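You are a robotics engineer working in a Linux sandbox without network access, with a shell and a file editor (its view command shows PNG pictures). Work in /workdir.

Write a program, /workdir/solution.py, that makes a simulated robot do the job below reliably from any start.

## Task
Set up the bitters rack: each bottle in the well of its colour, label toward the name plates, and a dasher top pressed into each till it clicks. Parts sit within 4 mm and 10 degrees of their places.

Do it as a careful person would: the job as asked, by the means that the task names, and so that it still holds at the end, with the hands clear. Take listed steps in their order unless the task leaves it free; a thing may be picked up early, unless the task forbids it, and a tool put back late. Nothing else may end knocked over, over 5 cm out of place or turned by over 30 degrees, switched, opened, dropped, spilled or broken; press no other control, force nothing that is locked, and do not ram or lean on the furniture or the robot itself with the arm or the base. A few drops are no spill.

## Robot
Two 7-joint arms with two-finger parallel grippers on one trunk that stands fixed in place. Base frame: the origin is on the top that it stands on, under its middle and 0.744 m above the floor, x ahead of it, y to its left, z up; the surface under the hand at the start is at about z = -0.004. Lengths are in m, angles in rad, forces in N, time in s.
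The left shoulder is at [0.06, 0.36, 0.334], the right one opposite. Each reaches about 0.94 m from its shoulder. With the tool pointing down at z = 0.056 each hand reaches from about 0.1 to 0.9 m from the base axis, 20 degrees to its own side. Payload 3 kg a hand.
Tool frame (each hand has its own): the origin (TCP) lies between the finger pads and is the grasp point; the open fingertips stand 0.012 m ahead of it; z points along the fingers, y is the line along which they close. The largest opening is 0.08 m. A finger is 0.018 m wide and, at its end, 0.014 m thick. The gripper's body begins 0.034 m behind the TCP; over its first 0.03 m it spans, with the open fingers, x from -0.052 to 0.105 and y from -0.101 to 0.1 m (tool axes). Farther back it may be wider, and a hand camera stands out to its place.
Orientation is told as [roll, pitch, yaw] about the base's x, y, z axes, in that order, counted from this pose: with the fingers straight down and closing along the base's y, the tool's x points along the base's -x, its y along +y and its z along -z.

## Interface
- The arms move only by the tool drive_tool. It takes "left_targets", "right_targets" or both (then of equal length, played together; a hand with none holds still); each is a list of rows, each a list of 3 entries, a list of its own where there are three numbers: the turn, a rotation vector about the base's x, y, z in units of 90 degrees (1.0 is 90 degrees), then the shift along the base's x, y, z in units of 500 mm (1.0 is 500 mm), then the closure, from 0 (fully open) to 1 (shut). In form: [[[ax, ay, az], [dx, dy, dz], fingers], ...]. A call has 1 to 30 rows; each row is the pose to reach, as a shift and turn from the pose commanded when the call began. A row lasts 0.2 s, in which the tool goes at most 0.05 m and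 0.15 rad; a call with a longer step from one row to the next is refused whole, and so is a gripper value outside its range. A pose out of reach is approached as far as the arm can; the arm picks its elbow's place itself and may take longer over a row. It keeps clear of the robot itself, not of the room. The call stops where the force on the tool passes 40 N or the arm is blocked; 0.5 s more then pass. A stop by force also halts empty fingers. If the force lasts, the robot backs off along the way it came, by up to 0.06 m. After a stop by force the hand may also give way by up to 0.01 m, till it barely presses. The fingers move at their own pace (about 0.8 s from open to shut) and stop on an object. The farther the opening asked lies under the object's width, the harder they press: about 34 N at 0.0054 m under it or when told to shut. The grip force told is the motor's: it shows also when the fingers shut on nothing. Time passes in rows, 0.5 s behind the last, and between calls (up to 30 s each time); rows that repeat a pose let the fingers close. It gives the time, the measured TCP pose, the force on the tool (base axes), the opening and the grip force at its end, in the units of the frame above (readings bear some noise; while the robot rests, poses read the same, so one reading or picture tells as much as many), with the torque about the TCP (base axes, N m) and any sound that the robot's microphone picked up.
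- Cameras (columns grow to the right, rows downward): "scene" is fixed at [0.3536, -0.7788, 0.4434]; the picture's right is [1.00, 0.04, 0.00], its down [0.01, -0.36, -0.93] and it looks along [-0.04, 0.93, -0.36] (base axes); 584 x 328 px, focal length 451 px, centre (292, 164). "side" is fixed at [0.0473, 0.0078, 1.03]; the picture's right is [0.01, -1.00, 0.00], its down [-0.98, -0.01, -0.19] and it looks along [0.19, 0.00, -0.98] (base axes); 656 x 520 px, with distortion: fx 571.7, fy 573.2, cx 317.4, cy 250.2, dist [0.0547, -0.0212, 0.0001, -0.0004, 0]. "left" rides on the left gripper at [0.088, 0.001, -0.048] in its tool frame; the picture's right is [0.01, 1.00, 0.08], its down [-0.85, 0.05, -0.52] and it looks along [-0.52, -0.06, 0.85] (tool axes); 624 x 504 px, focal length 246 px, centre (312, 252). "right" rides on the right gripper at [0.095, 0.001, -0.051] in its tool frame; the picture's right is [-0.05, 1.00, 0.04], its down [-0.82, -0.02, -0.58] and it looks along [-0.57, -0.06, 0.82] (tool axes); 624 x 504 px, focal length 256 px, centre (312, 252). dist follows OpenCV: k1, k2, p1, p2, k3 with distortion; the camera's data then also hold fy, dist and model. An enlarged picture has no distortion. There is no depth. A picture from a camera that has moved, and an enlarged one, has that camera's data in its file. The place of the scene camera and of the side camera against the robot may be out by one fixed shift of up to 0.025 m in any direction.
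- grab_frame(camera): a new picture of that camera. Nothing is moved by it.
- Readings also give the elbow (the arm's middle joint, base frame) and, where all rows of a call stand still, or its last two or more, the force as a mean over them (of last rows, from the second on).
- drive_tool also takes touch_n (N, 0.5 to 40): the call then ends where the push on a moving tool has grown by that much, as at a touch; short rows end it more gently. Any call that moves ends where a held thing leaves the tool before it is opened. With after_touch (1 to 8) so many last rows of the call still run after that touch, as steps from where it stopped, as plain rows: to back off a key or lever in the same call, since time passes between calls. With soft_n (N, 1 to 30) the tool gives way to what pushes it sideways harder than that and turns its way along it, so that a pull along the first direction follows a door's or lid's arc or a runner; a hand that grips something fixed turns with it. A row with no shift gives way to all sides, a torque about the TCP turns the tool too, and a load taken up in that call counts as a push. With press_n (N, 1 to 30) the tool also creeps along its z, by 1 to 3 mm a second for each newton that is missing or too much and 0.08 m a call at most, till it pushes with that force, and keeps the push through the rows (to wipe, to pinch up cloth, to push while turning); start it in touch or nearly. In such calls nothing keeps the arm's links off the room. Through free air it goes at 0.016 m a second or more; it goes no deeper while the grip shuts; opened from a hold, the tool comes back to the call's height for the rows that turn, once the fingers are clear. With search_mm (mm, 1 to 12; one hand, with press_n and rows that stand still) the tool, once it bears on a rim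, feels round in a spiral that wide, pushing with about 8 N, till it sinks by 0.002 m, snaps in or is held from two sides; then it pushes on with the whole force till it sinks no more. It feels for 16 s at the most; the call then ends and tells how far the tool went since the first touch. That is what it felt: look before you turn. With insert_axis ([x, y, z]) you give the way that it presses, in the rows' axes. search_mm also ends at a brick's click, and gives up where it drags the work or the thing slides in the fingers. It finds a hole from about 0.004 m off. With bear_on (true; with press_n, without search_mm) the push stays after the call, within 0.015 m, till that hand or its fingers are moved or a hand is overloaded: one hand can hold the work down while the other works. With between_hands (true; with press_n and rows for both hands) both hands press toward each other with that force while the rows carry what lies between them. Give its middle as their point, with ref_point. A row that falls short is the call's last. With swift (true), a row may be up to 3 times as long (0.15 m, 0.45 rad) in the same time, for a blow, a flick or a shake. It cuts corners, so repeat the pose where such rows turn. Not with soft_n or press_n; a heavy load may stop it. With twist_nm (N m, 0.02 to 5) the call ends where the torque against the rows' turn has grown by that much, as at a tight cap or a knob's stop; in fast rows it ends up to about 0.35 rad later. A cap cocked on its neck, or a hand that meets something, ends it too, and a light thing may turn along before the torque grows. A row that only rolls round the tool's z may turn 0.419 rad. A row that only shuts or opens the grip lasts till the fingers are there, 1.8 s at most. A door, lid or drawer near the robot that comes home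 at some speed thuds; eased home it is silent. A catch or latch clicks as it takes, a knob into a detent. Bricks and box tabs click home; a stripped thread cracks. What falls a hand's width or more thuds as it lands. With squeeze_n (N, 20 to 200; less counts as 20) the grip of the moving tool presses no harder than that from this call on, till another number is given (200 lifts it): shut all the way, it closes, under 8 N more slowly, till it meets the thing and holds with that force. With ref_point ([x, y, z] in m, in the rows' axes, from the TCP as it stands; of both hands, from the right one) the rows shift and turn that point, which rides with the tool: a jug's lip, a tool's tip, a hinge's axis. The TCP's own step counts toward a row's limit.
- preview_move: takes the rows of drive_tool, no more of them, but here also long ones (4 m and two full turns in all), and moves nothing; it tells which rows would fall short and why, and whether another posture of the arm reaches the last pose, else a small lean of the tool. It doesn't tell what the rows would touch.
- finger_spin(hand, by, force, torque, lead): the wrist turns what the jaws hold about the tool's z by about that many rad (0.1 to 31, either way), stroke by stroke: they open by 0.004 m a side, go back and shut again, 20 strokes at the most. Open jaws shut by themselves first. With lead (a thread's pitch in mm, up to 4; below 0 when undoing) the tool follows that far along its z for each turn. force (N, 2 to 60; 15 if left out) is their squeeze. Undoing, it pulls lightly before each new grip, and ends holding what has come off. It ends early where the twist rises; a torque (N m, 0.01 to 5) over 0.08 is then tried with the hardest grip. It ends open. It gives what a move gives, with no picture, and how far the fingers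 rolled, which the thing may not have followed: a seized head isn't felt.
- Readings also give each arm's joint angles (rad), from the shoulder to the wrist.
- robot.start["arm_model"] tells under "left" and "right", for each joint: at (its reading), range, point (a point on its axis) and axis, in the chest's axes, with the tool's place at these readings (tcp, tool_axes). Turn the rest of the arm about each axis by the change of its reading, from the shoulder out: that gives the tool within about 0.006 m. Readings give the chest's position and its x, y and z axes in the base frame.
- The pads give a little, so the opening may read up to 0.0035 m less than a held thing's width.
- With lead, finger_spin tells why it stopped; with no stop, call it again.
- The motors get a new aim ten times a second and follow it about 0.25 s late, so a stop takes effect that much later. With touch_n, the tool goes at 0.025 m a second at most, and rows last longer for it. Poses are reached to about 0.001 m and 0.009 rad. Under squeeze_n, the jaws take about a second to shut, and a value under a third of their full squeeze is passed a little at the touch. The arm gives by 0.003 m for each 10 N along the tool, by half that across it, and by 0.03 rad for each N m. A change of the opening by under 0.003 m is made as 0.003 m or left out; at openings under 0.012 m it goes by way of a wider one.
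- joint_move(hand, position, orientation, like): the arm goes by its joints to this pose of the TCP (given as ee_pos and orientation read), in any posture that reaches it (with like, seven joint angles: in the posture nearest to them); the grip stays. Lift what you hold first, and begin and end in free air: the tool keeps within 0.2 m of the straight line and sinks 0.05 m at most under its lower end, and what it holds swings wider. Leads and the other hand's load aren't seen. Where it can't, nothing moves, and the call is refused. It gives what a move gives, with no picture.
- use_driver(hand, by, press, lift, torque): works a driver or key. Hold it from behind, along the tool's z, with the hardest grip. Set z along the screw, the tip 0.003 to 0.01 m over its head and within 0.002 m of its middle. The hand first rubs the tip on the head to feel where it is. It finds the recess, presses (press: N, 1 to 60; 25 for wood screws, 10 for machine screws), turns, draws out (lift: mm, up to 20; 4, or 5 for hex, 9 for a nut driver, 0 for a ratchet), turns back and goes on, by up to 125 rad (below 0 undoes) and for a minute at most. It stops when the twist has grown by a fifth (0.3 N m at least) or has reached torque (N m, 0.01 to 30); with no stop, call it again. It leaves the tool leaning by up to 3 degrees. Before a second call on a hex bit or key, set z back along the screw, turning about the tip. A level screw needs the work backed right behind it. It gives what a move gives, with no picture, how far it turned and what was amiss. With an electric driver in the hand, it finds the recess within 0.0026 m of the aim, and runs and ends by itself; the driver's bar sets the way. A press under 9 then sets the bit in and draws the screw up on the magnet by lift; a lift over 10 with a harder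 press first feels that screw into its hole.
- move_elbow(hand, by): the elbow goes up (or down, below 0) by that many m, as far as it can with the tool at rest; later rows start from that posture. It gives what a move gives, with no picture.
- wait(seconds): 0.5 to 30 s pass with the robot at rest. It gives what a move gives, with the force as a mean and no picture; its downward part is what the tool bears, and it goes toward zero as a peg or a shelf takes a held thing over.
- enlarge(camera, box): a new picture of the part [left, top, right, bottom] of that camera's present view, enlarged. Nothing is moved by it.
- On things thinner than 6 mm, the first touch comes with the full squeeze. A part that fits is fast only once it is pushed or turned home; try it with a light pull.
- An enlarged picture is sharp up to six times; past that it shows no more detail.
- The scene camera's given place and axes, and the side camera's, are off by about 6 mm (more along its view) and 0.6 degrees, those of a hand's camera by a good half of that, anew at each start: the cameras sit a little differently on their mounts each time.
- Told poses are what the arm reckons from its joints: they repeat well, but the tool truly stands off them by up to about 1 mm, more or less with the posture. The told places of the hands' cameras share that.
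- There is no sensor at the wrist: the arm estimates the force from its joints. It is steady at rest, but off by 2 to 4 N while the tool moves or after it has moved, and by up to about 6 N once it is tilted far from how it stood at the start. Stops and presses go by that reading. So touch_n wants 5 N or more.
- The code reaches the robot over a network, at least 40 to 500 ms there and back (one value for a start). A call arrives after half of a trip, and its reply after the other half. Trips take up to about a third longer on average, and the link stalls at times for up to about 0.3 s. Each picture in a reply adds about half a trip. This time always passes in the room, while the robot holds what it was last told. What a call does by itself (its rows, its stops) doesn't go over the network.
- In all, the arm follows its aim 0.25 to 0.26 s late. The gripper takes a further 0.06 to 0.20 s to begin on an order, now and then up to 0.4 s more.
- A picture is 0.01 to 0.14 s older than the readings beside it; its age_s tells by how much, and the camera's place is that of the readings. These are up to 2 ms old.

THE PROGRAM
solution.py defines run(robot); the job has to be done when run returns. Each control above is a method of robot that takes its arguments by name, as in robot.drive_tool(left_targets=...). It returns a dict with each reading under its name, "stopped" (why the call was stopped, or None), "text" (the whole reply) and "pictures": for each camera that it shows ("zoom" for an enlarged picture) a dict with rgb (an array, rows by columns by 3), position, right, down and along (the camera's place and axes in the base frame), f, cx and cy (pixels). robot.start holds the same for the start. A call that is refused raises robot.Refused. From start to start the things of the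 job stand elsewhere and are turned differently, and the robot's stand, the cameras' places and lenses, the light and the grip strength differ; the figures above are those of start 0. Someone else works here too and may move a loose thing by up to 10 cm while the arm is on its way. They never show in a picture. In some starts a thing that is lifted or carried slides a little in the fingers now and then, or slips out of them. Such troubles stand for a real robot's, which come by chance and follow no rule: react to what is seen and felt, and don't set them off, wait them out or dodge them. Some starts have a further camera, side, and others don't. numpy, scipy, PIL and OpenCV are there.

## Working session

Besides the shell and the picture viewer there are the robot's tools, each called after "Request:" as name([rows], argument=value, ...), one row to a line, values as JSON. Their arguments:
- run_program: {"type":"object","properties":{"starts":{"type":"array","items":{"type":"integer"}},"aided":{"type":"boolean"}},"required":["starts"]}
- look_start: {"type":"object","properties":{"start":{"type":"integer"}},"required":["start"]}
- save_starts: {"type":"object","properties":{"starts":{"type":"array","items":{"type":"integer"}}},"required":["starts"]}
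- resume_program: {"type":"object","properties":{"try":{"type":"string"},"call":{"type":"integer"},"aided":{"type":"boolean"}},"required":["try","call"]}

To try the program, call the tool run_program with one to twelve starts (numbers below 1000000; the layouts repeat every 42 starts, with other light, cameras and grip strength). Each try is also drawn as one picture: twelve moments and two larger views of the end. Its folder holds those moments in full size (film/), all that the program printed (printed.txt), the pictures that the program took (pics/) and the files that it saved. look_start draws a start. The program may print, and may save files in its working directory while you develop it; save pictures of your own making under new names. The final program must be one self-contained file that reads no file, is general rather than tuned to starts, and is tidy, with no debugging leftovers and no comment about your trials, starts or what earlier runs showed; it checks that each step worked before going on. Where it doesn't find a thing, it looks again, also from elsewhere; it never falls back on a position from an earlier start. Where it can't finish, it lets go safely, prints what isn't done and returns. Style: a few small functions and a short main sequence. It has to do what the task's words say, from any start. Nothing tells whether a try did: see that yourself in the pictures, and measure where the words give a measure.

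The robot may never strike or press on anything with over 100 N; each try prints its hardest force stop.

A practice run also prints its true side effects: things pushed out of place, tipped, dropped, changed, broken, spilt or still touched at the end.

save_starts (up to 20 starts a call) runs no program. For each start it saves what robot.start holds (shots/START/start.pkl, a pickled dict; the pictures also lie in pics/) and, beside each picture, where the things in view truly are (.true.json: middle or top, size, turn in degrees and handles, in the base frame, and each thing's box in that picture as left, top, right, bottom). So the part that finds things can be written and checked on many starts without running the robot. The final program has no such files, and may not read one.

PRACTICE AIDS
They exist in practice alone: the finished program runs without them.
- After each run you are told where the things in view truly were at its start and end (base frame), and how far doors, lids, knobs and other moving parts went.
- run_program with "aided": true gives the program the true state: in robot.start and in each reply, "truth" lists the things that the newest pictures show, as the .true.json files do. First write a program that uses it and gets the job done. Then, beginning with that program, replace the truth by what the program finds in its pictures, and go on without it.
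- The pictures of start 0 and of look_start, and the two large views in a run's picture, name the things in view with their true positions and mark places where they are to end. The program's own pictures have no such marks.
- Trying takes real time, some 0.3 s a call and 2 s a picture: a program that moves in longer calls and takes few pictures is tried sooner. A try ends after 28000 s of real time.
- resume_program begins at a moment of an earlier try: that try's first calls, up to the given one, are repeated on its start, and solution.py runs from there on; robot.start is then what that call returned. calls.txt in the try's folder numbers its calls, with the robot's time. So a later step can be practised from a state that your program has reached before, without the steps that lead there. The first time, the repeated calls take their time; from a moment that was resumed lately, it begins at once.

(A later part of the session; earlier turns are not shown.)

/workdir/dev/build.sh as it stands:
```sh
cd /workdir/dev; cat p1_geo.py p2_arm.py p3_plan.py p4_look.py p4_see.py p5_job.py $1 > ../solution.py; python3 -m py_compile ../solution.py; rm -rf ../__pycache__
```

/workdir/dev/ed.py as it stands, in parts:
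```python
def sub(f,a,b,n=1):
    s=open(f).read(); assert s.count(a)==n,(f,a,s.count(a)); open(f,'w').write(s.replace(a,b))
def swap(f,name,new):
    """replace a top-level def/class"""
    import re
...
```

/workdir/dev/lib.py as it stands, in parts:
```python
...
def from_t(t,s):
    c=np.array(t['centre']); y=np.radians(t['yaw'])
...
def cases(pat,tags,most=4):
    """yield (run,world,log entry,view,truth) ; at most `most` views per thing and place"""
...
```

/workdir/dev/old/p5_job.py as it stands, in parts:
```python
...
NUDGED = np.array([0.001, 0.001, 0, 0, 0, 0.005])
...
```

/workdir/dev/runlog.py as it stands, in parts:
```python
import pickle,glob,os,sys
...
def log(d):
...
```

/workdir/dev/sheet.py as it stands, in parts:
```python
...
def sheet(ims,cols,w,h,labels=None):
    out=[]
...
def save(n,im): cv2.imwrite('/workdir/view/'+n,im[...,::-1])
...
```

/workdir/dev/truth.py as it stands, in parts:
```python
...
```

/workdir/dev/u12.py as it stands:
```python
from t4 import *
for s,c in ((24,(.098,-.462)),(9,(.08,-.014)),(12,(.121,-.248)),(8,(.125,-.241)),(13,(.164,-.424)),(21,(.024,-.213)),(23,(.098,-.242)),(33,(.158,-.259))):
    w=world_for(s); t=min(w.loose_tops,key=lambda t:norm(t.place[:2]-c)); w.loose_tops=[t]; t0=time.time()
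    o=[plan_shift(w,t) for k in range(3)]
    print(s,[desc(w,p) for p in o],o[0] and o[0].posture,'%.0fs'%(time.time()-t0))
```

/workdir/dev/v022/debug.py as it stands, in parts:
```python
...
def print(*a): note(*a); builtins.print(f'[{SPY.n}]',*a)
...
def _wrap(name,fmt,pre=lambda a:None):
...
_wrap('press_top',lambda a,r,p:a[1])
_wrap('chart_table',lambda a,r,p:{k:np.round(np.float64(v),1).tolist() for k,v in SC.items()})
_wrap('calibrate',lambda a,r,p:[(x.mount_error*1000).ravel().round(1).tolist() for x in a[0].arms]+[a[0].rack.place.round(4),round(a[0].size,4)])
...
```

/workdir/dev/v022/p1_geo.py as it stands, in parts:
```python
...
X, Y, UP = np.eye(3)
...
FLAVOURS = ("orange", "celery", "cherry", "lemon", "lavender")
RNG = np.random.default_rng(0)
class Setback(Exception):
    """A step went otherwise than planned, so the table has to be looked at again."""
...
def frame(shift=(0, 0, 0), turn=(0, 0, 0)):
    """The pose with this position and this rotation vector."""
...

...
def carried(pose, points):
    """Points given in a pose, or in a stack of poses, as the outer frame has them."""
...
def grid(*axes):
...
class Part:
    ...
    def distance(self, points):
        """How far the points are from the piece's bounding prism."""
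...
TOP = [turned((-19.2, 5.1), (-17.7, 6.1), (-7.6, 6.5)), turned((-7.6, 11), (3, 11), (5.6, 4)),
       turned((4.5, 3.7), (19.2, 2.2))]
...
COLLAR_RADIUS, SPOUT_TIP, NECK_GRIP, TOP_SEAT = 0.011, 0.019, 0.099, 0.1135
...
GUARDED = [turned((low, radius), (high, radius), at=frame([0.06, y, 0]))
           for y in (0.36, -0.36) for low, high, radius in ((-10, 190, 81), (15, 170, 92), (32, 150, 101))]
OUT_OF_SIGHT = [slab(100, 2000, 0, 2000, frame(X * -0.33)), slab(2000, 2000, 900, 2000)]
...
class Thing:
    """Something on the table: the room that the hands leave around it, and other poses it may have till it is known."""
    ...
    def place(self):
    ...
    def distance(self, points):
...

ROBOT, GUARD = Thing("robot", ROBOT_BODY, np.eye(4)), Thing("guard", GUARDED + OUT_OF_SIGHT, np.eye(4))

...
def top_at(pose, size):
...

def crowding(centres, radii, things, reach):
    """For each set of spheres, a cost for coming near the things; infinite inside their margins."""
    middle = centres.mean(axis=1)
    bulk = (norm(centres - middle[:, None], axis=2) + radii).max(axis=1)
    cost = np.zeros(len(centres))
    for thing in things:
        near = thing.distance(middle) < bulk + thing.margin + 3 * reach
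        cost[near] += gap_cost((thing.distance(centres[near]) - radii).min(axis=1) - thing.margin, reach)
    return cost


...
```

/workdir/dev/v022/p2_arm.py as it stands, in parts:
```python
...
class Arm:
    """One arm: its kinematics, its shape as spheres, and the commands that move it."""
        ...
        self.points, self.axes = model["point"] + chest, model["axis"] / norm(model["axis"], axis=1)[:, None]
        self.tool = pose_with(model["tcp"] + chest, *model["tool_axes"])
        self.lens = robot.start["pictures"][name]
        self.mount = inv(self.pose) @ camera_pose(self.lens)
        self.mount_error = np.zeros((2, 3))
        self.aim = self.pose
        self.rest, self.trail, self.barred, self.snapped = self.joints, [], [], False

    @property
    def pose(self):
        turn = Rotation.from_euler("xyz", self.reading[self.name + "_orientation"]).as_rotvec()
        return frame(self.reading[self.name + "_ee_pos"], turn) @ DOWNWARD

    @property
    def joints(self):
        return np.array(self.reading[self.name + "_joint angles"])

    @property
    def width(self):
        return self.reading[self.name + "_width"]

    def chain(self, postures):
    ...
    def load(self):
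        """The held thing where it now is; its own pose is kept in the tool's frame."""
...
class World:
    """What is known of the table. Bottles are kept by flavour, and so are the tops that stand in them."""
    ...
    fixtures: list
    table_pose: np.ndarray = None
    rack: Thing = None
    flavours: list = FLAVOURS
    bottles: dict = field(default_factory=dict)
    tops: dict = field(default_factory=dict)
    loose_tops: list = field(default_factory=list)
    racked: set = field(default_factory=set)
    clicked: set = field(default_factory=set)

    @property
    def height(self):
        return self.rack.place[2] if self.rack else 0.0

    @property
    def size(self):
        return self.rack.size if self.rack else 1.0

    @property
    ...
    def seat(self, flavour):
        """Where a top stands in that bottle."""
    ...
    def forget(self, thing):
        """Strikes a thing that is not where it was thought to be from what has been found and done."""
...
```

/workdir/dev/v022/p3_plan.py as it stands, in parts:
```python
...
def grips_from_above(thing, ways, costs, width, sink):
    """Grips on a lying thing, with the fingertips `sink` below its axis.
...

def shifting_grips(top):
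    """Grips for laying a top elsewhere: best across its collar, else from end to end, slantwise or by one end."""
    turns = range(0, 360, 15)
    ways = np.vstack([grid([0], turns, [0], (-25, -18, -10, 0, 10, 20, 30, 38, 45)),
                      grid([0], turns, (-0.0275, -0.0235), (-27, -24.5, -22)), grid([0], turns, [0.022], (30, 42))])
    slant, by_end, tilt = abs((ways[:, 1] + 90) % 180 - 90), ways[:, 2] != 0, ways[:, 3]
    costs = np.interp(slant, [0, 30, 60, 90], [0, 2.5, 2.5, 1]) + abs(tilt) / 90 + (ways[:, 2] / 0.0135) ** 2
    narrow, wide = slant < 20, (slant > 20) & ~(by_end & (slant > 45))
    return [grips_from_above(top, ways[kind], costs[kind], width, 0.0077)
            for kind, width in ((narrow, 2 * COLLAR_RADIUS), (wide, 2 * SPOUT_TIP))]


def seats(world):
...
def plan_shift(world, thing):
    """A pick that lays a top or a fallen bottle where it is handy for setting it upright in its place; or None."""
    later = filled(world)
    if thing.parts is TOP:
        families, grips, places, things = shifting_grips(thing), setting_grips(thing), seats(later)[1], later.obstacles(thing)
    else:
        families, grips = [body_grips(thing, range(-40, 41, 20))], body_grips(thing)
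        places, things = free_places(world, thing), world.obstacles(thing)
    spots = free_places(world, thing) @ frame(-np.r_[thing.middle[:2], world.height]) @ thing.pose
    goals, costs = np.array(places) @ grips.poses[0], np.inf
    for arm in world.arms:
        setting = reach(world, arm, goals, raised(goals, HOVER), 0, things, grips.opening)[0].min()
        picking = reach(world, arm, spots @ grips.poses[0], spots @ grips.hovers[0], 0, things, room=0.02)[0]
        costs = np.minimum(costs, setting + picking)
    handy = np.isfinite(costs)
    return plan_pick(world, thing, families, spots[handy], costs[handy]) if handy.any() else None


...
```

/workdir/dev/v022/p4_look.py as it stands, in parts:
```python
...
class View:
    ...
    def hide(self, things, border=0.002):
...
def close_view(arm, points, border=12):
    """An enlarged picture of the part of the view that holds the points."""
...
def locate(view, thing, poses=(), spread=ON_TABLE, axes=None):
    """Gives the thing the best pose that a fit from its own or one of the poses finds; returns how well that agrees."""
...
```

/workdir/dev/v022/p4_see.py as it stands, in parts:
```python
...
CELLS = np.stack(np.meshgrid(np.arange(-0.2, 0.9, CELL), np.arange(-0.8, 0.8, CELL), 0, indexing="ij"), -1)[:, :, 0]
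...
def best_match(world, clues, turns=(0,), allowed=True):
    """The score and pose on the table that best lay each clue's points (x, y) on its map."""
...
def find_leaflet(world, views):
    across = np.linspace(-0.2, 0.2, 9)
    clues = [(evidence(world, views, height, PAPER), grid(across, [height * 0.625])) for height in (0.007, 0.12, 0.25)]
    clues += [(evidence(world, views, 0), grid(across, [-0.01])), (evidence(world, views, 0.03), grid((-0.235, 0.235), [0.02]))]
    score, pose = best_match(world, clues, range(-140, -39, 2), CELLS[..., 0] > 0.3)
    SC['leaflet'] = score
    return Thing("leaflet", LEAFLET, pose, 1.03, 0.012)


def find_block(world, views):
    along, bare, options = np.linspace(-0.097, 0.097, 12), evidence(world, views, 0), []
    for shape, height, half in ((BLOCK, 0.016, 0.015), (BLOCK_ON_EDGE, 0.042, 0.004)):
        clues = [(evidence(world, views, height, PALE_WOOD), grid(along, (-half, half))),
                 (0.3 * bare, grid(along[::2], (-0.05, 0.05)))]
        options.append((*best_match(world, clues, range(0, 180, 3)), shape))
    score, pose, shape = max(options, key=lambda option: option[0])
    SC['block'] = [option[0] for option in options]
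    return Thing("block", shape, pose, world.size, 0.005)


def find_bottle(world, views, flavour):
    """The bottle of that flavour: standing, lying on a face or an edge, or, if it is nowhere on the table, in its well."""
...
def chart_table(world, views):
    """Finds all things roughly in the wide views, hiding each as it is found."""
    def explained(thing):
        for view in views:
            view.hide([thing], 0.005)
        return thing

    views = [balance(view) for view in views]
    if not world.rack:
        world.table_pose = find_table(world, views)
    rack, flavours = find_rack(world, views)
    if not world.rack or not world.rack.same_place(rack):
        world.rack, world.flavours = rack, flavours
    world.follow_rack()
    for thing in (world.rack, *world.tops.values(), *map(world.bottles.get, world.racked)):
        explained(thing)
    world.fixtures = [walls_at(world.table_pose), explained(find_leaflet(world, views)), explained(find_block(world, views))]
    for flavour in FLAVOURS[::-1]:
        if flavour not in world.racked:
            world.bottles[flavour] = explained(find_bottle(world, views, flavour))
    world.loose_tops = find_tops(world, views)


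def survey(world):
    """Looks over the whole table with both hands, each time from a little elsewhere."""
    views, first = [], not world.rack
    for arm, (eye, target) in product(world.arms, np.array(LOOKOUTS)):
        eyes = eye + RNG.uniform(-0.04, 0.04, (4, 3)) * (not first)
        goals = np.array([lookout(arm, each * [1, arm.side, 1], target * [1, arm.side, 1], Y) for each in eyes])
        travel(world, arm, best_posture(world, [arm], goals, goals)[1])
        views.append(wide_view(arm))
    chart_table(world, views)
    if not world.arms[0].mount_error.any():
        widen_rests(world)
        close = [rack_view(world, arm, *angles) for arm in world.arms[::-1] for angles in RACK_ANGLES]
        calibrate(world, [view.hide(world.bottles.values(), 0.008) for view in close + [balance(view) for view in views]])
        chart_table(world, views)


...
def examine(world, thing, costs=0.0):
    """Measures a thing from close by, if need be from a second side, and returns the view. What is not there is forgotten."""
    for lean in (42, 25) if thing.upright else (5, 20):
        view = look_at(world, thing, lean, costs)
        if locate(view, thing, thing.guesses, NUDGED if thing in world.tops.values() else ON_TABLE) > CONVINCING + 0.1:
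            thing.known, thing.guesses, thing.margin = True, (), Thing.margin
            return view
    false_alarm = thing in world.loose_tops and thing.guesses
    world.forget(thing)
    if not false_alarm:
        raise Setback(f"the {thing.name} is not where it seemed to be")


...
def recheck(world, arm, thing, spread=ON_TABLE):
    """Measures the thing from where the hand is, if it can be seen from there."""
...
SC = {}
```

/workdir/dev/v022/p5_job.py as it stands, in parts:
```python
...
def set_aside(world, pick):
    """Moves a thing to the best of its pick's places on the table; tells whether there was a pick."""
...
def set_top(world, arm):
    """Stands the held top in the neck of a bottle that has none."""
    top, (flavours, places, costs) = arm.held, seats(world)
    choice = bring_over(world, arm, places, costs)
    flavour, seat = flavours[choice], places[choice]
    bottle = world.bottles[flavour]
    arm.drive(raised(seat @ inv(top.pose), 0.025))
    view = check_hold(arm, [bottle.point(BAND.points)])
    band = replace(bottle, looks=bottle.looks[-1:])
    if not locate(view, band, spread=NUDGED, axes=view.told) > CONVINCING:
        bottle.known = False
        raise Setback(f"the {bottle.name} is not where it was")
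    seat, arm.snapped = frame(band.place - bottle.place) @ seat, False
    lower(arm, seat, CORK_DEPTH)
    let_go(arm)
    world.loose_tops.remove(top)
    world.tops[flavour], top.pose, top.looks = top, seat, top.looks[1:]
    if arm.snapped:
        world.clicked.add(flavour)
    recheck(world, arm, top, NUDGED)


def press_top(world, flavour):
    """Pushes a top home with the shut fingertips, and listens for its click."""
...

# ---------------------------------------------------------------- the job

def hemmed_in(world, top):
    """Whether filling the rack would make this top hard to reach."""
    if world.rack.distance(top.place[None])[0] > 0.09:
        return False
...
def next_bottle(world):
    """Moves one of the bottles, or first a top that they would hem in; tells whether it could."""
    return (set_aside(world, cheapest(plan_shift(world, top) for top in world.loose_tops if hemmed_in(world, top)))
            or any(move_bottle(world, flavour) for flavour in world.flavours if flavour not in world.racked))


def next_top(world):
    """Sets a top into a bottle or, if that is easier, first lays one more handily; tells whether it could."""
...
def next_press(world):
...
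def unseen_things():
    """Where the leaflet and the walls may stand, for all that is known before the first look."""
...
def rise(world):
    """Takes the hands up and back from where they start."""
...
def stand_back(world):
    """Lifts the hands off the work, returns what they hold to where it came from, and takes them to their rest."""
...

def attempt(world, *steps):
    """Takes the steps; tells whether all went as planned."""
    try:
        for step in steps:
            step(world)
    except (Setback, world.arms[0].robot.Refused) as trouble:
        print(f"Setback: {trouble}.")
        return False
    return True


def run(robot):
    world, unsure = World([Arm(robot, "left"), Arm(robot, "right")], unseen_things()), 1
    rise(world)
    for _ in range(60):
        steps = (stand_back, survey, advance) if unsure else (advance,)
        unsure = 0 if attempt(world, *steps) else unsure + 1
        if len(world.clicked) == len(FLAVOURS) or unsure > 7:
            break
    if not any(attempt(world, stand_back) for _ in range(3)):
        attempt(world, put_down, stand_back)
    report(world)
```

```bash
cd /workdir/dev; cat > /tmp/e.py <<'E'
import sys; sys.path.insert(0,'/workdir/dev')
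from ed import *
swap('p3_plan.py','shifting_grips','''def shifting_grips(top):
    """Grips for laying a top elsewhere: best across its collar, else from end to end, slantwise or by one end."""
    turns, backward = range(0, 360, 15), (-27, -25.5, -24, -21, -15)
    ways = np.vstack([grid([0], turns, [0], (-25, -18, -10, 0, 10, 20, 30, 38, 45)), grid([0], turns, [0.009], (30, 42)),
                      grid([0], turns, [-0.009], backward), grid([0], (-8, 0, 8), (-0.0105, -0.012), backward)])
    _, turn, shift, tilt = ways.T
    slant = abs((turn + 90) % 180 - 90)
    ways[:, 0] = 0.013 * np.sign(shift * np.cos(np.radians(turn))) * (slant < 50)
    costs = np.interp(slant, [0, 30, 60, 90], [0, 2.5, 2.5, 1]) + abs(tilt) / 90 + 3 * abs(shift / 0.009) ** 3
    return [grips_from_above(top, ways[kind], costs[kind], width, 0.0077)
            for kind, width in ((slant < 20, 2 * COLLAR_RADIUS), (slant > 20, 2 * SPOUT_TIP))]
''')
sub('p1_geo.py','Thing("guard", GUARDED + OUT_OF_SIGHT, np.eye(4))','Thing("guard", GUARDED + OUT_OF_SIGHT, np.eye(4), margin=0.002)')
E
python3 /tmp/e.py; OMP_NUM_THREADS=1 timeout 570 python3 u12.py; cat > probe3.py <<'E'
def run(robot):
    world = World([Arm(robot, "left"), Arm(robot, "right")], unseen_things())
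    rise(world); stand_back(world); survey(world)
    g=Arm.grip
    def grip(s,o):
        if o==0: close_view(s,carried(s.pose,grid((-.02,.02),(-.02,.02),(-.01,.03))))
        g(s,o)
        if o==0: close_view(s,carried(s.pose,grid((-.02,.02),(-.02,.02),(-.01,.03)))); print('width',s.width)
    Arm.grip=grip
    t=min(world.loose_tops,key=lambda t:min(GUARD.distance(t.place[None]+.05*UP),ROBOT.distance(t.place[None]+.1*UP))); examine(world,t)
    for b in world.bottles.values():
        if norm(b.place-t.place)<.22: examine(world,b)
    p=plan_shift(world,t)
    if p: print('grip',p.cost,p.grip[:3,3],np.degrees(np.arcsin(p.grip[2,1])))
    attempt(world,lambda w:set_aside(w,p)); attempt(world,stand_back)
E
sh build.sh "probe3.py debug.py"
```

```text
24 ['r c27 t24 o25 r1', 'r c27 t24 o25 r1', 'r c25 t26 o24 r1'] [-0.36  0.55 -0.76  2.69 -2.6  -0.52 -0.81] 11s
9 ['r c18 t25 o21 r2', 'r c18 t25 o21 r2', 'r c18 t25 o21 r2'] [ 0.37  0.54  0.9   2.49 -0.36  0.77 -2.42] 16s
12 ['l c16 t27 o23 r2', 'l c17 t27 o23 r2', 'l c16 t27 o23 r2'] [ 0.68  0.73  0.65  2.08  0.14  0.41 -1.63] 17s
8 ['l c17 t25 o0 r2', 'l c18 t25 o0 r2', 'l c17 t25 o0 r2'] [ 1.24  0.58  0.13  2.29 -0.38 -0.16  0.08] 21s
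13 ['r c26 t24 o20 r1', 'r c26 t25 o9 r2', 'r c26 t24 o20 r1'] [-0.57  0.45 -0.5   2.72 -2.58 -0.52 -0.41] 11s
21 ['l c15 t18 o0 r2', 'l c15 t18 o0 r2', 'l c15 t18 o0 r2'] [ 1.38  0.54  0.14  2.3  -0.64 -0.    0.4 ] 20s
23 ['l c20 t27 o9 r3', 'l c20 t27 o9 r2', 'l c20 t27 o9 r2'] [ 0.74  0.69  0.65  2.28 -0.06  0.02 -0.94] 14s
33 ['l c14 t25 o0 r2', 'l c15 t25 o0 r2', 'l c14 t25 o0 r2'] [ 0.7   0.74  0.62  2.12 -0.06  0.2  -1.08] 22s
```

Request:
run_program(starts=[24,66,108,13,23,12], aided=true)

```text
start 24: the program ran to its end; ended at 186 s after 91 calls; force stops 0; side effects: none; picture: runs/023_start24/film.png
truly, at the start (base frame, m): bitters rack middle [0.418, -0.215, 0.013], turned -79.0 degrees; orange bitters bottle middle [0.369, 0.04, 0.046], turned 83.0 degrees; celery bitters bottle middle [0.298, -0.433, 0.046], turned 72.0 degrees; cherry bitters bottle middle [0.447, 0.141, 0.046], turned 29.0 degrees; lemon bitters bottle middle [0.142, -0.013, 0.046], turned -141.0 degrees; lavender bitters bottle middle [0.397, -0.549, 0.046], turned 132.0 degrees; dasher top middle [0.148, -0.145, 0.004], turned 83.0 degrees; dasher top middle [0.098, -0.462, 0.004], turned 132.0 degrees; dasher top middle [0.237, 0.076, 0.004], turned 154.0 degrees; dasher top middle [0.219, -0.054, 0.004], turned 49.0 degrees; dasher top middle [0.361, -0.469, 0.004], turned 18.0 degrees; leaflet middle [0.644, -0.238, 0.137], turned -95.0 degrees
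truly, at the end (base frame, m): bitters rack middle [0.418, -0.215, 0.013], turned -79.0 degrees; orange bitters bottle middle [0.369, 0.04, 0.046], turned 83.0 degrees; celery bitters bottle middle [0.298, -0.433, 0.046], turned 72.0 degrees; cherry bitters bottle middle [0.447, 0.141, 0.046], turned 29.0 degrees; lemon bitters bottle middle [0.142, -0.013, 0.046], turned -141.0 degrees; lavender bitters bottle middle [0.397, -0.549, 0.046], turned 132.0 degrees; dasher top middle [0.148, -0.145, 0.004], turned 83.0 degrees; dasher top middle [0.369, 0.304, 0.005], turned 133.0 degrees; dasher top middle [0.237, 0.076, 0.004], turned 154.0 degrees; dasher top middle [0.219, -0.054, 0.004], turned 49.0 degrees; dasher top middle [0.361, -0.469, 0.004], turned 18.0 degrees
[48] grip 26.71029061309683 [ 0.00697524  0.00146708 -0.02349015] -8.000000000000012
[59] width 0.0112
[91] real 193 cpu 39

start 66: the program ran to its end; ended at 156 s after 81 calls; force stops 0; side effects: none; picture: runs/023_start66/film.png
truly, at the start (base frame, m): bitters rack middle [0.418, -0.214, 0.013], turned -79.0 degrees; orange bitters bottle middle [0.369, 0.04, 0.046], turned 83.0 degrees; celery bitters bottle middle [0.298, -0.432, 0.046], turned 72.0 degrees; cherry bitters bottle middle [0.447, 0.141, 0.046], turned 29.0 degrees; lemon bitters bottle middle [0.142, -0.013, 0.046], turned -141.0 degrees; lavender bitters bottle middle [0.397, -0.549, 0.046], turned 132.0 degrees; dasher top middle [0.148, -0.145, 0.004], turned 83.0 degrees; dasher top middle [0.098, -0.461, 0.004], turned 132.0 degrees; dasher top middle [0.237, 0.076, 0.004], turned 154.0 degrees; dasher top middle [0.219, -0.054, 0.004], turned 49.0 degrees; dasher top middle [0.361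, -0.469, 0.004], turned 18.0 degrees; leaflet middle [0.644, -0.238, 0.137], turned -95.0 degrees; dasher block middle [0.232, -0.273, 0.002], turned -98.0 degrees
truly, at the end (base frame, m): bitters rack middle [0.418, -0.214, 0.013], turned -79.0 degrees; orange bitters bottle middle [0.369, 0.04, 0.046], turned 83.0 degrees; celery bitters bottle middle [0.298, -0.432, 0.046], turned 72.0 degrees; cherry bitters bottle middle [0.447, 0.141, 0.046], turned 29.0 degrees; lemon bitters bottle middle [0.142, -0.013, 0.046], turned -141.0 degrees; lavender bitters bottle middle [0.397, -0.549, 0.046], turned 132.0 degrees; dasher top middle [0.148, -0.145, 0.004], turned 83.0 degrees; dasher top middle [0.413, 0.237, 0.004], turned -82.0 degrees; dasher top middle [0.237, 0.076, 0.004], turned 154.0 degrees; dasher top middle [0.219, -0.054, 0.004], turned 49.0 degrees; dasher top middle [0.361, -0.469, 0.004], turned 18.0 degrees
[47] grip 28.832564070395737 [ 0.00706128 -0.00637778 -0.019406  ] 45.00000000000001
[58] width 0.0104
[81] real 167 cpu 32

start 108: the program ran to its end; ended at 176 s after 86 calls; force stops 0; side effects: none; picture: runs/023_start108/film.png
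truly, at the start (base frame, m): bitters rack middle [0.418, -0.215, 0.013], turned -79.0 degrees; orange bitters bottle middle [0.369, 0.04, 0.046], turned 83.0 degrees; celery bitters bottle middle [0.298, -0.433, 0.046], turned 72.0 degrees; cherry bitters bottle middle [0.447, 0.141, 0.046], turned 29.0 degrees; lemon bitters bottle middle [0.142, -0.013, 0.046], turned -141.0 degrees; lavender bitters bottle middle [0.397, -0.549, 0.046], turned 132.0 degrees; dasher top middle [0.148, -0.145, 0.004], turned 83.0 degrees; dasher top middle [0.098, -0.462, 0.004], turned 132.0 degrees; dasher top middle [0.237, 0.076, 0.004], turned 154.0 degrees; dasher top middle [0.219, -0.054, 0.004], turned 49.0 degrees; dasher top middle [0.361, -0.469, 0.004], turned 18.0 degrees; leaflet middle [0.644, -0.238, 0.137], turned -95.0 degrees; dasher block middle [0.232, -0.274, 0.002], turned -98.0 degrees
truly, at the end (base frame, m): bitters rack middle [0.418, -0.215, 0.013], turned -79.0 degrees; orange bitters bottle middle [0.369, 0.04, 0.046], turned 83.0 degrees; celery bitters bottle middle [0.298, -0.433, 0.046], turned 72.0 degrees; cherry bitters bottle middle [0.447, 0.141, 0.046], turned 29.0 degrees; lemon bitters bottle middle [0.142, -0.013, 0.046], turned -141.0 degrees; lavender bitters bottle middle [0.397, -0.549, 0.046], turned 132.0 degrees; dasher top middle [0.148, -0.145, 0.004], turned 83.0 degrees; dasher top middle [0.434, 0.303, 0.005], turned 86.0 degrees; dasher top middle [0.237, 0.076, 0.004], turned 154.0 degrees; dasher top middle [0.219, -0.054, 0.004], turned 49.0 degrees; dasher top middle [0.361, -0.469, 0.004], turned 18.0 degrees
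[47] grip 26.471172855396723 [ 0.00697935  0.0014663  -0.02347765] -8.00000000000001
[58] width 0.0109
[86] real 183 cpu 37

start 13: the program ran to its end; ended at 126 s after 68 calls; force stops 0; side effects: none; picture: runs/023_start13/film.png
truly, at the start (base frame, m): bitters rack middle [0.353, -0.012, 0.019], turned -104.0 degrees; orange bitters bottle middle [0.387, 0.271, 0.051], turned 71.0 degrees; celery bitters bottle middle [0.237, -0.336, 0.051], turned -151.0 degrees; cherry bitters bottle middle [0.044, -0.207, 0.051], turned 146.0 degrees; lemon bitters bottle middle [0.275, 0.145, 0.051], turned 44.0 degrees; lavender bitters bottle middle [0.146, 0.188, 0.051], turned 108.0 degrees; dasher top middle [0.564, 0.224, 0.01], turned 156.0 degrees; dasher top middle [0.146, 0.073, 0.01], turned -26.0 degrees; dasher top middle [0.121, -0.09, 0.01], turned -98.0 degrees; dasher top middle [0.164, -0.424, 0.01], turned -115.0 degrees; dasher top middle [0.422, -0.088, 0.01], turned 69.0 degrees; leaflet middle [0.586, -0.192, 0.136], turned -106.0 degrees
truly, at the end (base frame, m): bitters rack middle [0.353, -0.012, 0.019], turned -104.0 degrees; orange bitters bottle middle [0.387, 0.271, 0.051], turned 71.0 degrees; celery bitters bottle middle [0.237, -0.336, 0.051], turned -151.0 degrees; cherry bitters bottle middle [0.044, -0.207, 0.051], turned 146.0 degrees; lemon bitters bottle middle [0.275, 0.145, 0.051], turned 44.0 degrees; lavender bitters bottle middle [0.146, 0.188, 0.051], turned 108.0 degrees; dasher top middle [0.564, 0.224, 0.01], turned 156.0 degrees; dasher top middle [0.146, 0.073, 0.01], turned -26.0 degrees; dasher top middle [0.121, -0.09, 0.01], turned -98.0 degrees; dasher top middle [0.169, -0.401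, 0.01], turned 60.0 degrees; dasher top middle [0.422, -0.088, 0.01], turned 69.0 degrees
[50] grip 34.06906898911836 [ 0.00622735 -0.00635828 -0.01934668] 45.00000000000003
[61] width 0.0
[63] Setback: the fingers did not get round the top.
[68] real 137 cpu 33

start 23: the program ran to its end; ended at 159 s after 80 calls; force stops 0; side effects: none; picture: runs/023_start23/film.png
truly, at the start (base frame, m): bitters rack middle [0.368, -0.049, 0.017], turned -94.0 degrees; orange bitters bottle middle [0.383, -0.344, 0.049], turned 58.0 degrees; celery bitters bottle middle [0.346, 0.362, 0.049], turned 152.0 degrees; cherry bitters bottle middle [0.167, 0.193, 0.049], turned -101.0 degrees; lemon bitters bottle middle [0.269, 0.226, 0.049], turned -151.0 degrees; lavender bitters bottle middle [0.061, -0.116, 0.049], turned -25.0 degrees; dasher top middle [0.136, 0.042, 0.008], turned -149.0 degrees; dasher top middle [0.098, -0.242, 0.008], turned -37.0 degrees; dasher top middle [0.456, 0.039, 0.008], turned -55.0 degrees; dasher top middle [0.236, -0.335, 0.008], turned -95.0 degrees; dasher top middle [0.279, -0.083, 0.008], turned -33.0 degrees; leaflet middle [0.645, -0.023, 0.135], turned -98.0 degrees
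truly, at the end (base frame, m): bitters rack middle [0.368, -0.049, 0.017], turned -94.0 degrees; orange bitters bottle middle [0.383, -0.344, 0.049], turned 58.0 degrees; celery bitters bottle middle [0.346, 0.362, 0.049], turned 152.0 degrees; cherry bitters bottle middle [0.167, 0.193, 0.049], turned -101.0 degrees; lemon bitters bottle middle [0.269, 0.226, 0.049], turned -151.0 degrees; lavender bitters bottle middle [0.061, -0.116, 0.049], turned -25.0 degrees; dasher top middle [0.136, 0.042, 0.008], turned -149.0 degrees; dasher top middle [0.429, 0.403, 0.008], turned -122.0 degrees; dasher top middle [0.456, 0.039, 0.008], turned -55.0 degrees; dasher top middle [0.236, -0.335, 0.008], turned -95.0 degrees; dasher top middle [0.279, -0.083, 0.008], turned -33.0 degrees
[50] grip 24.44075733653504 [ 0.00707149 -0.00861897 -0.00230945] 75.00000000000003
[62] width 0.0251
[80] real 167 cpu 37

start 12: the program ran to its end; ended at 187 s after 88 calls; force stops 0; side effects: none; picture: runs/023_start12/film.png
truly, at the start (base frame, m): bitters rack middle [0.399, 0.087, 0.015], turned -84.0 degrees; orange bitters bottle middle [0.131, -0.051, 0.049], turned 131.0 degrees; celery bitters bottle middle [0.212, 0.362, 0.049], turned 88.0 degrees; cherry bitters bottle middle [0.467, 0.349, 0.049], turned 21.0 degrees; lemon bitters bottle middle [0.312, -0.195, 0.049], turned 11.0 degrees; lavender bitters bottle middle [0.09, 0.142, 0.049], turned -46.0 degrees; dasher top middle [0.494, 0.083, 0.007], turned 71.0 degrees; dasher top middle [0.121, -0.248, 0.007], turned 26.0 degrees; dasher top middle [0.172, -0.139, 0.007], turned 112.0 degrees; dasher top middle [0.253, 0.26, 0.007], turned -175.0 degrees; dasher top middle [0.278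, 0.141, 0.007], turned 38.0 degrees; leaflet middle [0.692, 0.129, 0.123], turned -92.0 degrees; dasher block middle [0.264, -0.026, 0.004], turned -92.0 degrees
truly, at the end (base frame, m): bitters rack middle [0.399, 0.087, 0.015], turned -84.0 degrees; orange bitters bottle middle [0.131, -0.051, 0.049], turned 131.0 degrees; celery bitters bottle middle [0.212, 0.362, 0.049], turned 88.0 degrees; cherry bitters bottle middle [0.467, 0.349, 0.049], turned 21.0 degrees; lemon bitters bottle middle [0.312, -0.195, 0.049], turned 11.0 degrees; lavender bitters bottle middle [0.09, 0.142, 0.049], turned -46.0 degrees; dasher top middle [0.494, 0.083, 0.007], turned 71.0 degrees; dasher top middle [0.435, 0.415, 0.007], turned -11.0 degrees; dasher top middle [0.172, -0.139, 0.007], turned 112.0 degrees; dasher top middle [0.253, 0.26, 0.007], turned -175.0 degrees; dasher top middle [0.278, 0.141, 0.007], turned 38.0 degrees
[57] grip 25.232486685488887 [ 0.00651455 -0.00462491  0.02137142] 30.000000000000004
[70] width 0.0048
[88] real 189 cpu 43
```

```bash
cd /workdir/dev; OMP_NUM_THREADS=1 python3 - <<'E'
from lib import *
ims=[];lab=[]
for s,c in ((24,59),(66,58),(13,61),(23,62),(12,70)):
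    for l in log(f'/workdir/runs/023_start{s}'):
        if l['call'] in (c-2,c): ims.append(np.uint8(255*(load(l['file'])['rgb']/255)**.6)); lab.append(f"{s}:{l['call']}")
save('a.jpg',sheet(ims[::2]+ims[1::2],5,312,252,lab[::2]+lab[1::2]))
E
```

```text
(no output)
```

View /workdir/view/a.jpg

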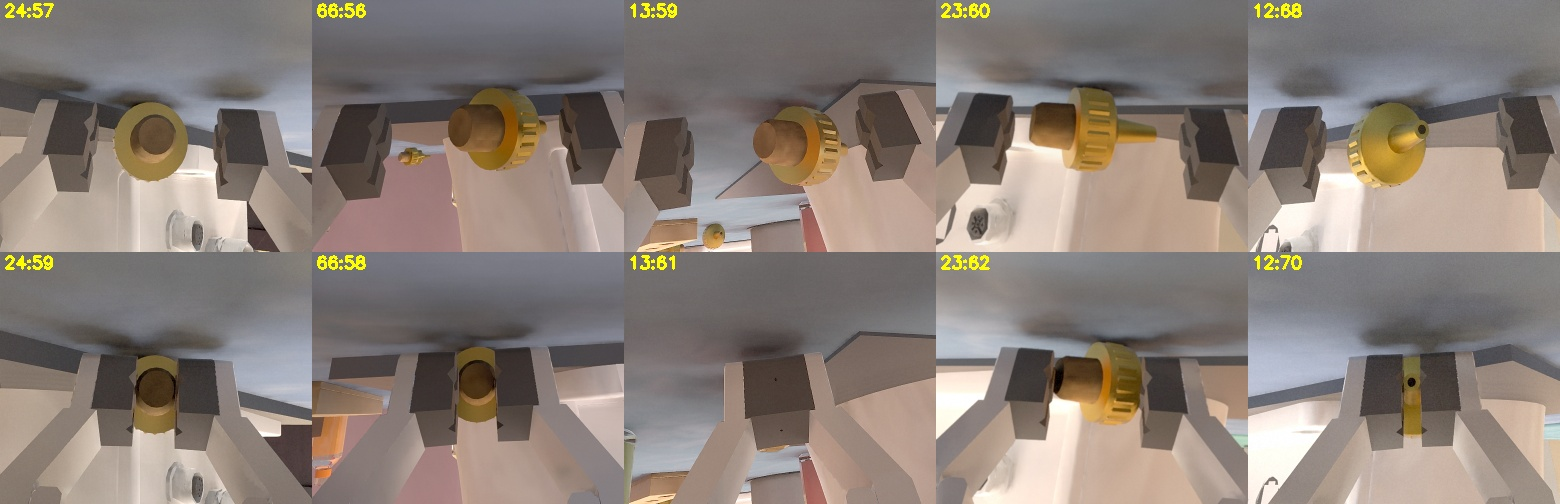

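```bash
cd /workdir/dev; cat > /tmp/e.py <<'E'
import sys; sys.path.insert(0,'/workdir/dev')
from ed import *
sub('p3_plan.py','''    costs = np.interp(slant, [0, 30, 60, 90], [0, 2.5, 2.5, 1]) + abs(tilt) / 90 + 3 * abs(shift / 0.009) ** 3
''','''    costs = np.interp(slant, [0, 30, 45, 60, 90], [0, 2, 3.5, 3, 1]) * np.where(shift, 2.5, 1)
    costs += abs(tilt) / 90 + 3 * (shift / 0.009) ** 2
''')
sub('p3_plan.py','''    handy = np.isfinite(costs)
''','''    handy, costs = np.isfinite(costs), costs + 2 * norm(spots[:, :3, 3] - thing.place, axis=1)
''')
sub('p2_arm.py','''    clicked: set = field(default_factory=set)
''','''    clicked: set = field(default_factory=set)
    setbacks: int = 0
''')
sub('p4_see.py','''    """Looks over the whole table with both hands, each time from a little elsewhere."""
    views, first = [], not world.rack
''','''    """Looks over the whole table with both hands; after each setback, from elsewhere."""
    views = []
''')
sub('p4_see.py','eyes = eye + RNG.uniform(-0.04, 0.04, (4, 3)) * (not first)','eyes = eye + RNG.uniform(-1, 1, (6, 3)) * np.minimum(0.04 * world.setbacks, [0.14, 0.14, 0.04])')
sub('p5_job.py','''    world, unsure = World([Arm(robot, "left"), Arm(robot, "right")], unseen_things()), 1
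    rise(world)
    for _ in range(60):
        steps = (stand_back, survey, advance) if unsure else (advance,)
        unsure = 0 if attempt(world, *steps) else unsure + 1
        if len(world.clicked) == len(FLAVOURS) or unsure > 7:
            break
''','''    world = World([Arm(robot, "left"), Arm(robot, "right")], unseen_things())
    attempt(world, rise, stand_back, survey)
    for _ in range(MOST_STEPS):
        fresh_look = (stand_back, survey) if world.setbacks else ()
        attempt(world, *fresh_look, take_stock, advance)
        if len(world.clicked) == len(FLAVOURS) or world.setbacks == MOST_SETBACKS:
            break
''')
swap('p5_job.py','attempt','''def attempt(world, *steps):
    """Takes the steps, counting the setbacks in a row; tells whether all went as planned."""
    try:
        for step in steps:
            step(world)
        world.setbacks = 0
    except (Setback, world.arms[0].robot.Refused) as trouble:
        print(f"Setback: {trouble}.")
        world.setbacks += 1
    return not world.setbacks
''')
swap('p5_job.py','advance','''def take_stock(world):
    """Looks closely at what is only roughly known. A top that is missing from the table is sought in the bottles."""
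    for thing in (world.rack, *map(world.bottles.get, world.racked), *world.tops.values(), *world.loose_tops):
        if thing in world.loose_tops[len(world.untopped):]:
            world.forget(thing)
        elif not thing.known:
            examine(world, thing)
    for flavour in world.racked.intersection(world.untopped):
        if world.setbacks and len(world.loose_tops) < len(world.untopped):
            world.tops[flavour] = replace(seated_top(world.seat(flavour), world.size), guesses=[world.seat(flavour)])
            examine(world, world.tops[flavour])


def advance(world):
    """Does the next step of the job."""
    if len(world.racked) < len(FLAVOURS):
        if not next_bottle(world):
            raise Setback("no grip reaches the remaining bottles")
    elif not (next_top(world) or next_press(world)):
        raise Setback("no further top is in sight and within reach")
''')
sub('p5_job.py','''# ---------------------------------------------------------------- the job
''','''# ---------------------------------------------------------------- the job

MOST_STEPS, MOST_SETBACKS = 60, 8

''')
sub('p5_job.py','''    world.tops[flavour], top.pose, top.looks = top, seat, top.looks[1:]
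''','''    world.tops[flavour] = seated_top(seat, world.size)
''')
sub('p5_job.py','''        world.clicked.add(flavour)
    recheck(world, arm, top, NUDGED)


def press_top''','''        world.clicked.add(flavour)
    recheck(world, arm, world.tops[flavour], NUDGED)


def press_top''')
sub('p1_geo.py','''def crowding(''','''def seated_top(pose, size):
    """A top whose cork is out of sight in a neck."""
    top = top_at(pose, size)
    return replace(top, looks=top.looks[1:])


def crowding(''')
sub('p4_see.py','false_alarm = thing in world.loose_tops and thing.guesses','false_alarm = thing.parts is TOP and thing.guesses')
E
python3 /tmp/e.py; cat > u14.py <<'E'
from lib import *
S=[]
for r,w,l,v,u in cases('022','bottle',1):
    t=from_t(u,w.size)
    if t.place[2]-w.height<.008: continue
    top=seated_top(t.pose@frame(UP*TOP_SEAT*w.size),w.size); p=top.place.copy(); s=locate(v.hide([v.hand]),top,spread=NUDGED); S.append((round(float(np.nan_to_num(s)),2),round(float(norm(top.place-p)*1000)),u['name'][:4]))
print(len(S),sorted(S)[::-1][:12])
E
OMP_NUM_THREADS=1 timeout 570 python3 u14.py
```

```text
60 [(0.43, 1, 'cher'), (0.4, 1, 'lemo'), (0.4, 1, 'lemo'), (0.39, 2, 'oran'), (0.39, 2, 'cele'), (0.39, 1, 'cele'), (0.37, 2, 'cher'), (0.36, 3, 'cele'), (0.35, 2, 'cher'), (0.35, 2, 'cher'), (0.35, 2, 'cele'), (0.34, 3, 'lave')]
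```

```bash
cd /workdir/dev; cat > /tmp/e.py <<'E'
import sys,re; sys.path.insert(0,'/workdir/dev')
from ed import *
sub('p5_job.py','''    for flavour in world.racked.intersection(world.untopped):
        if world.setbacks and len(world.loose_tops) < len(world.untopped):
''','''    for flavour in world.untopped:
        if world.setbacks and not world.unracked and len(world.loose_tops) < len(world.untopped):
''')
sub('p5_job.py','if len(world.racked) < len(FLAVOURS):','if world.unracked:')
sub('p5_job.py','for flavour in world.flavours if flavour not in world.racked))','for flavour in world.unracked))')
sub('p2_arm.py','''    @property
    def untopped(self):''','''    @property
    def unracked(self):
        return [flavour for flavour in self.flavours if flavour not in self.racked]

    @property
    def untopped(self):''')
sub('p4_see.py','''    for flavour in FLAVOURS[::-1]:
        if flavour not in world.racked:
            world.bottles[flavour] = explained(find_bottle(world, views, flavour))
''','''    for flavour in world.unracked[::-1]:
        world.bottles[flavour] = explained(find_bottle(world, views, flavour))
''')
s=open('p4_see.py').read(); s=re.sub(r'^ +SC\[.*\n','',s,flags=re.M).replace('SC = {}\n\n\n',''); open('p4_see.py','w').write(s)
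sub('p4_see.py','    score, pose = best_match(world, clues, range(-140, -39, 2), CELLS[..., 0] > 0.3)','    _, pose = best_match(world, clues, range(-140, -39, 2), CELLS[..., 0] > 0.3)')
sub('p4_see.py','    score, pose, shape = max(','    _, pose, shape = max(')
sub('debug.py',"_wrap('chart_table',lambda a,r,p:{k:np.round(np.float64(v),1).tolist() for k,v in SC.items()})","SC=[]\n_wrap('best_match',lambda a,r,p:SC.append(round(float(r[0]),1)))\n_wrap('chart_table',lambda a,r,p:f'{SC} tops {len(a[0].loose_tops)}',lambda a:SC.clear())")
E
python3 /tmp/e.py; grep -n "SC" p?_*.py; sh build.sh; awk 'length>120' ../solution.py | wc -l; wc ../solution.py; cat t8.py; python3 - <<'E'
import ast,collections
s=open('/workdir/solution.py').read(); t=ast.parse(s)
c=collections.Counter([n.id for n in ast.walk(t) if isinstance(n,ast.Name) and isinstance(n.ctx,ast.Load)]+[n.attr for n in ast.walk(t) if isinstance(n,ast.Attribute) and isinstance(n.ctx,ast.Load)])
print([n.name for n in ast.walk(t) if isinstance(n,(ast.FunctionDef,ast.ClassDef)) and not c[n.name]],{n.id for n in ast.walk(t) if isinstance(n,ast.Name) and not c[n.id]})
print(sorted([(n.end_lineno-n.lineno+1,n.name) for n in ast.walk(t) if isinstance(n,ast.FunctionDef)])[-8:])
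E
```

```text
p4_see.py:230:SC = {}
33
 1467  8718 71349 ../solution.py
from t4 import *
R=np.random.default_rng(int(sys.argv[2])); mode=sys.argv[1]; out=[]
for s in range(int(sys.argv[2])%2,42,2):
    if mode=='b':
        w=world_for(s,False); F=list(w.bottles); k=R.integers(len(F)); w.racked=set(F)-{F[k]}; w.follow_rack(); b=w.bottles[F[k]]; p=b.place.copy()
        for i in range(50):
            h=R.uniform(0,6.3); b.pose=lying(p+UP*.02*w.size,h)@frame(UP*.025)
            if min(o.distance(b.extent()).min() for o in w.obstacles(but=b)[:-2])>0: break
        t0=time.time(); pl=free_places(w,b); g=body_grips(b); a=plan_pick(w,b,[g],pl)
        out.append(f'{s}:'+desc(w,a)+' / '+desc(w,plan_shift(w,b)))
    else:
        w=world_for(s); t=w.loose_tops[R.integers(len(w.loose_tops))]; p=t.place.copy(); w.loose_tops=[t]
        for i in range(50):
            a=R.uniform(0,6.3); t.pose=lying(p+R.uniform(.05,.1)*np.array([np.cos(a),np.sin(a),0]),R.uniform(0,6.3))
            if min(o.distance(t.extent()).min() for o in w.obstacles(but=t)[:-2])>0.01: break
        for f in FLAVOURS: w.bottles.setdefault(f,bottle_at(f,w.well(f),w.size))
        a=plan_shift(w,t); out.append(f'{s}:'+(desc(w,a) if a else 'NO '+desc(w,plan_pick(w,t,shifting_grips(t)))+str((t.place[:2].round(2),round(yaw(t)),(inv(w.rack.pose)@t.pose)[:2,3].round(3)))))
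print(' | '.join(out))
['run', '__init__', '__init__', '__init__'] {'SC', '_'}
[(18, 'find_edges'), (18, 'plan_pick'), (20, 'chart_table'), (20, 'fetch'), (20, 'reach'), (20, 'set_top'), (21, 'press_top'), (23, 'route')]
```

```bash
cd /workdir/dev; python3 - <<'E'
s=open('p4_see.py').read(); s=s[:s.index('SC = {}')].rstrip('\n')+'\n\n\n'; open('p4_see.py','w').write(s)
E
for f in p1_geo p2_arm p3_plan p4_look p4_see p5_job; do awk -v f=$f 'length>120{print f":"NR": "$0}' $f.py; done
```

```text
p1_geo:123: TABLE_TOP, PAPER, DARK_WOOD, PALE_WOOD, BRASS = (78, 88, 100), (200, 190, 172), (98, 64, 42), (205, 155, 105), (135, 95, 38)
p1_geo:174:         return np.vstack([carried(pose, part.points * self.size) for pose in (self.pose, *self.guesses) for part in self.parts])
p2_arm:120:             [(turn_between(self.aim, pose) / (np.pi / 2)).tolist(), (2 * (pose - self.aim)[:3, 3]).tolist(), self.closure]
p2_arm:133:         return self.trace([frame(shift * k) @ self.aim @ frame(turn=turn * k) for k in np.arange(1, count + 1) / count], **options)
p2_arm:140:         """Moves slowly, in rows, along the way that the joints would take to the posture, unless these would fall short."""
p2_arm:161:         if self.reading["stopped"] or norm((goal - self.pose)[:3, 3]) > 0.01 or norm(turn_between(goal, self.pose)) > 0.1:
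p3_plan:7:     """For each posture, the room that its links have to spare: from the other arm, from each other and from each thing."""
p3_plan:54:     """Prefers postures with room, that move freely, with the elbow up, on the arm's own side and near the present one."""
p3_plan:151:         arm.rest = rests[(posture_cost(arm, rests, link_gaps(world, arm, rests, world.fixtures)) + rests[:, 0]).argmin()]
p3_plan:197:         picks.append(Pick(costs.min(), thing, arm, grips.poses[k], grips.hovers[k], grips.opening, postures[k], places, place_costs))
p3_plan:204:     poses = np.array([frame(UP * (NECK_GRIP * bottle.size + abs(tilt) * 5e-5)) @ spin(UP, turn) @ spin(Y, tilt) @ DOWNWARD
p3_plan:223:     """Grips across a fallen bottle, best near its middle and leaning toward its neck. The first stands it up most easily."""
p3_plan:224:     ways = grid((0.101, 0.066, 0.055, 0.035, 0.018), np.r_[slants, np.add(slants, 180)], [0], (45, 35, 20, 0, -15, -24, -32))
p3_plan:239:     ways = np.vstack([grid([0], turns, [0], (-25, -18, -10, 0, 10, 20, 30, 38, 45)), grid([0], turns, [0.009], (30, 42)),
p3_plan:261:     return np.array([frame(place, UP * heading) for place in places[(np.min(gaps, axis=0) > room) & world.on_table(places, 0.15)]
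p3_plan:269:         families, grips, places, things = shifting_grips(thing), setting_grips(thing), seats(later)[1], later.obstacles(thing)
p4_look:118:     share, side = np.modf(np.interp(np.arange(0, lengths[-1] - 1e-6, lengths[-1] ** 0.5 / 130), lengths, range(len(lengths))))
p4_look:126:     """For the outline's points in sight: they, their normals, the pixels near by where the part ends, and how sharply."""
p4_look:134:         lines = view.project(thing.point(points))[:, None] + (reach_px * normals)[:, None] * np.linspace(-1.3, 1.3, 53)[:, None]
p4_look:136:         hue, light = ndimage.correlate1d([unlike(seen, look.colour, cast_of(seen[:, 10:20:3], look.colour)), seen[..., 2]], kernel)
p4_look:158:     """Finds the `count` numbers, each of about unit size, with which `adjust` lays the outline on the pictures' edges."""
p4_see:3: LOOKOUTS = (((0.2, 0.12, 0.42), (0.12, 0.08, 0)), ((0.44, 0.15, 0.46), (0.42, 0.1, 0)), ((0.36, 0.42, 0.52), (0.3, 0.3, 0)))
p4_see:31:         total = total + (np.max([likeness(seen, colour) for colour in colours], axis=0) - 0.7 * bare if colours else bare)
p4_see:51:         return np.vstack([grid(np.linspace(-0.75, 0.75, 7), (-1, 1)), grid((-1, 1), np.linspace(-0.95, 0.95, 12))]) * half
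p4_see:66:     order = linear_sum_assignment(np.transpose([-likeness(seen, INKS[key], 0.25).sum(axis=(0, 2)) for key in FLAVOURS]))[1]
p4_see:75:     clues += [(evidence(world, views, 0), grid(across, [-0.01])), (evidence(world, views, 0.03), grid((-0.235, 0.235), [0.02]))]
p4_see:91:     """The bottle of that flavour: standing, lying on a face or an edge, or, if it is nowhere on the table, in its well."""
p4_see:138:     world.fixtures = [walls_at(world.table_pose), explained(find_leaflet(world, views)), explained(find_block(world, views))]
p4_see:156:         calibrate(world, [view.hide(world.bottles.values(), 0.008) for view in close + [balance(view) for view in views]])
p4_see:169:     aim_camera(world, [arm], world.rack, target, eyes, grid(abs(swerves) / 40, [0, 1.5]).sum(axis=1), arm.side * heading)
p4_see:181:     """Measures a thing from close by, if need be from a second side, and returns the view. What is not there is forgotten."""
p5_job:142:     """Racks the bottle or, if it has fallen or its label is hidden, takes it to a free place; tells whether it could."""
p5_job:147:     pick = plan_pick(world, bottle, [neck_grips(bottle) if bottle.upright else body_grips(bottle)], free_places(world, bottle))
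```

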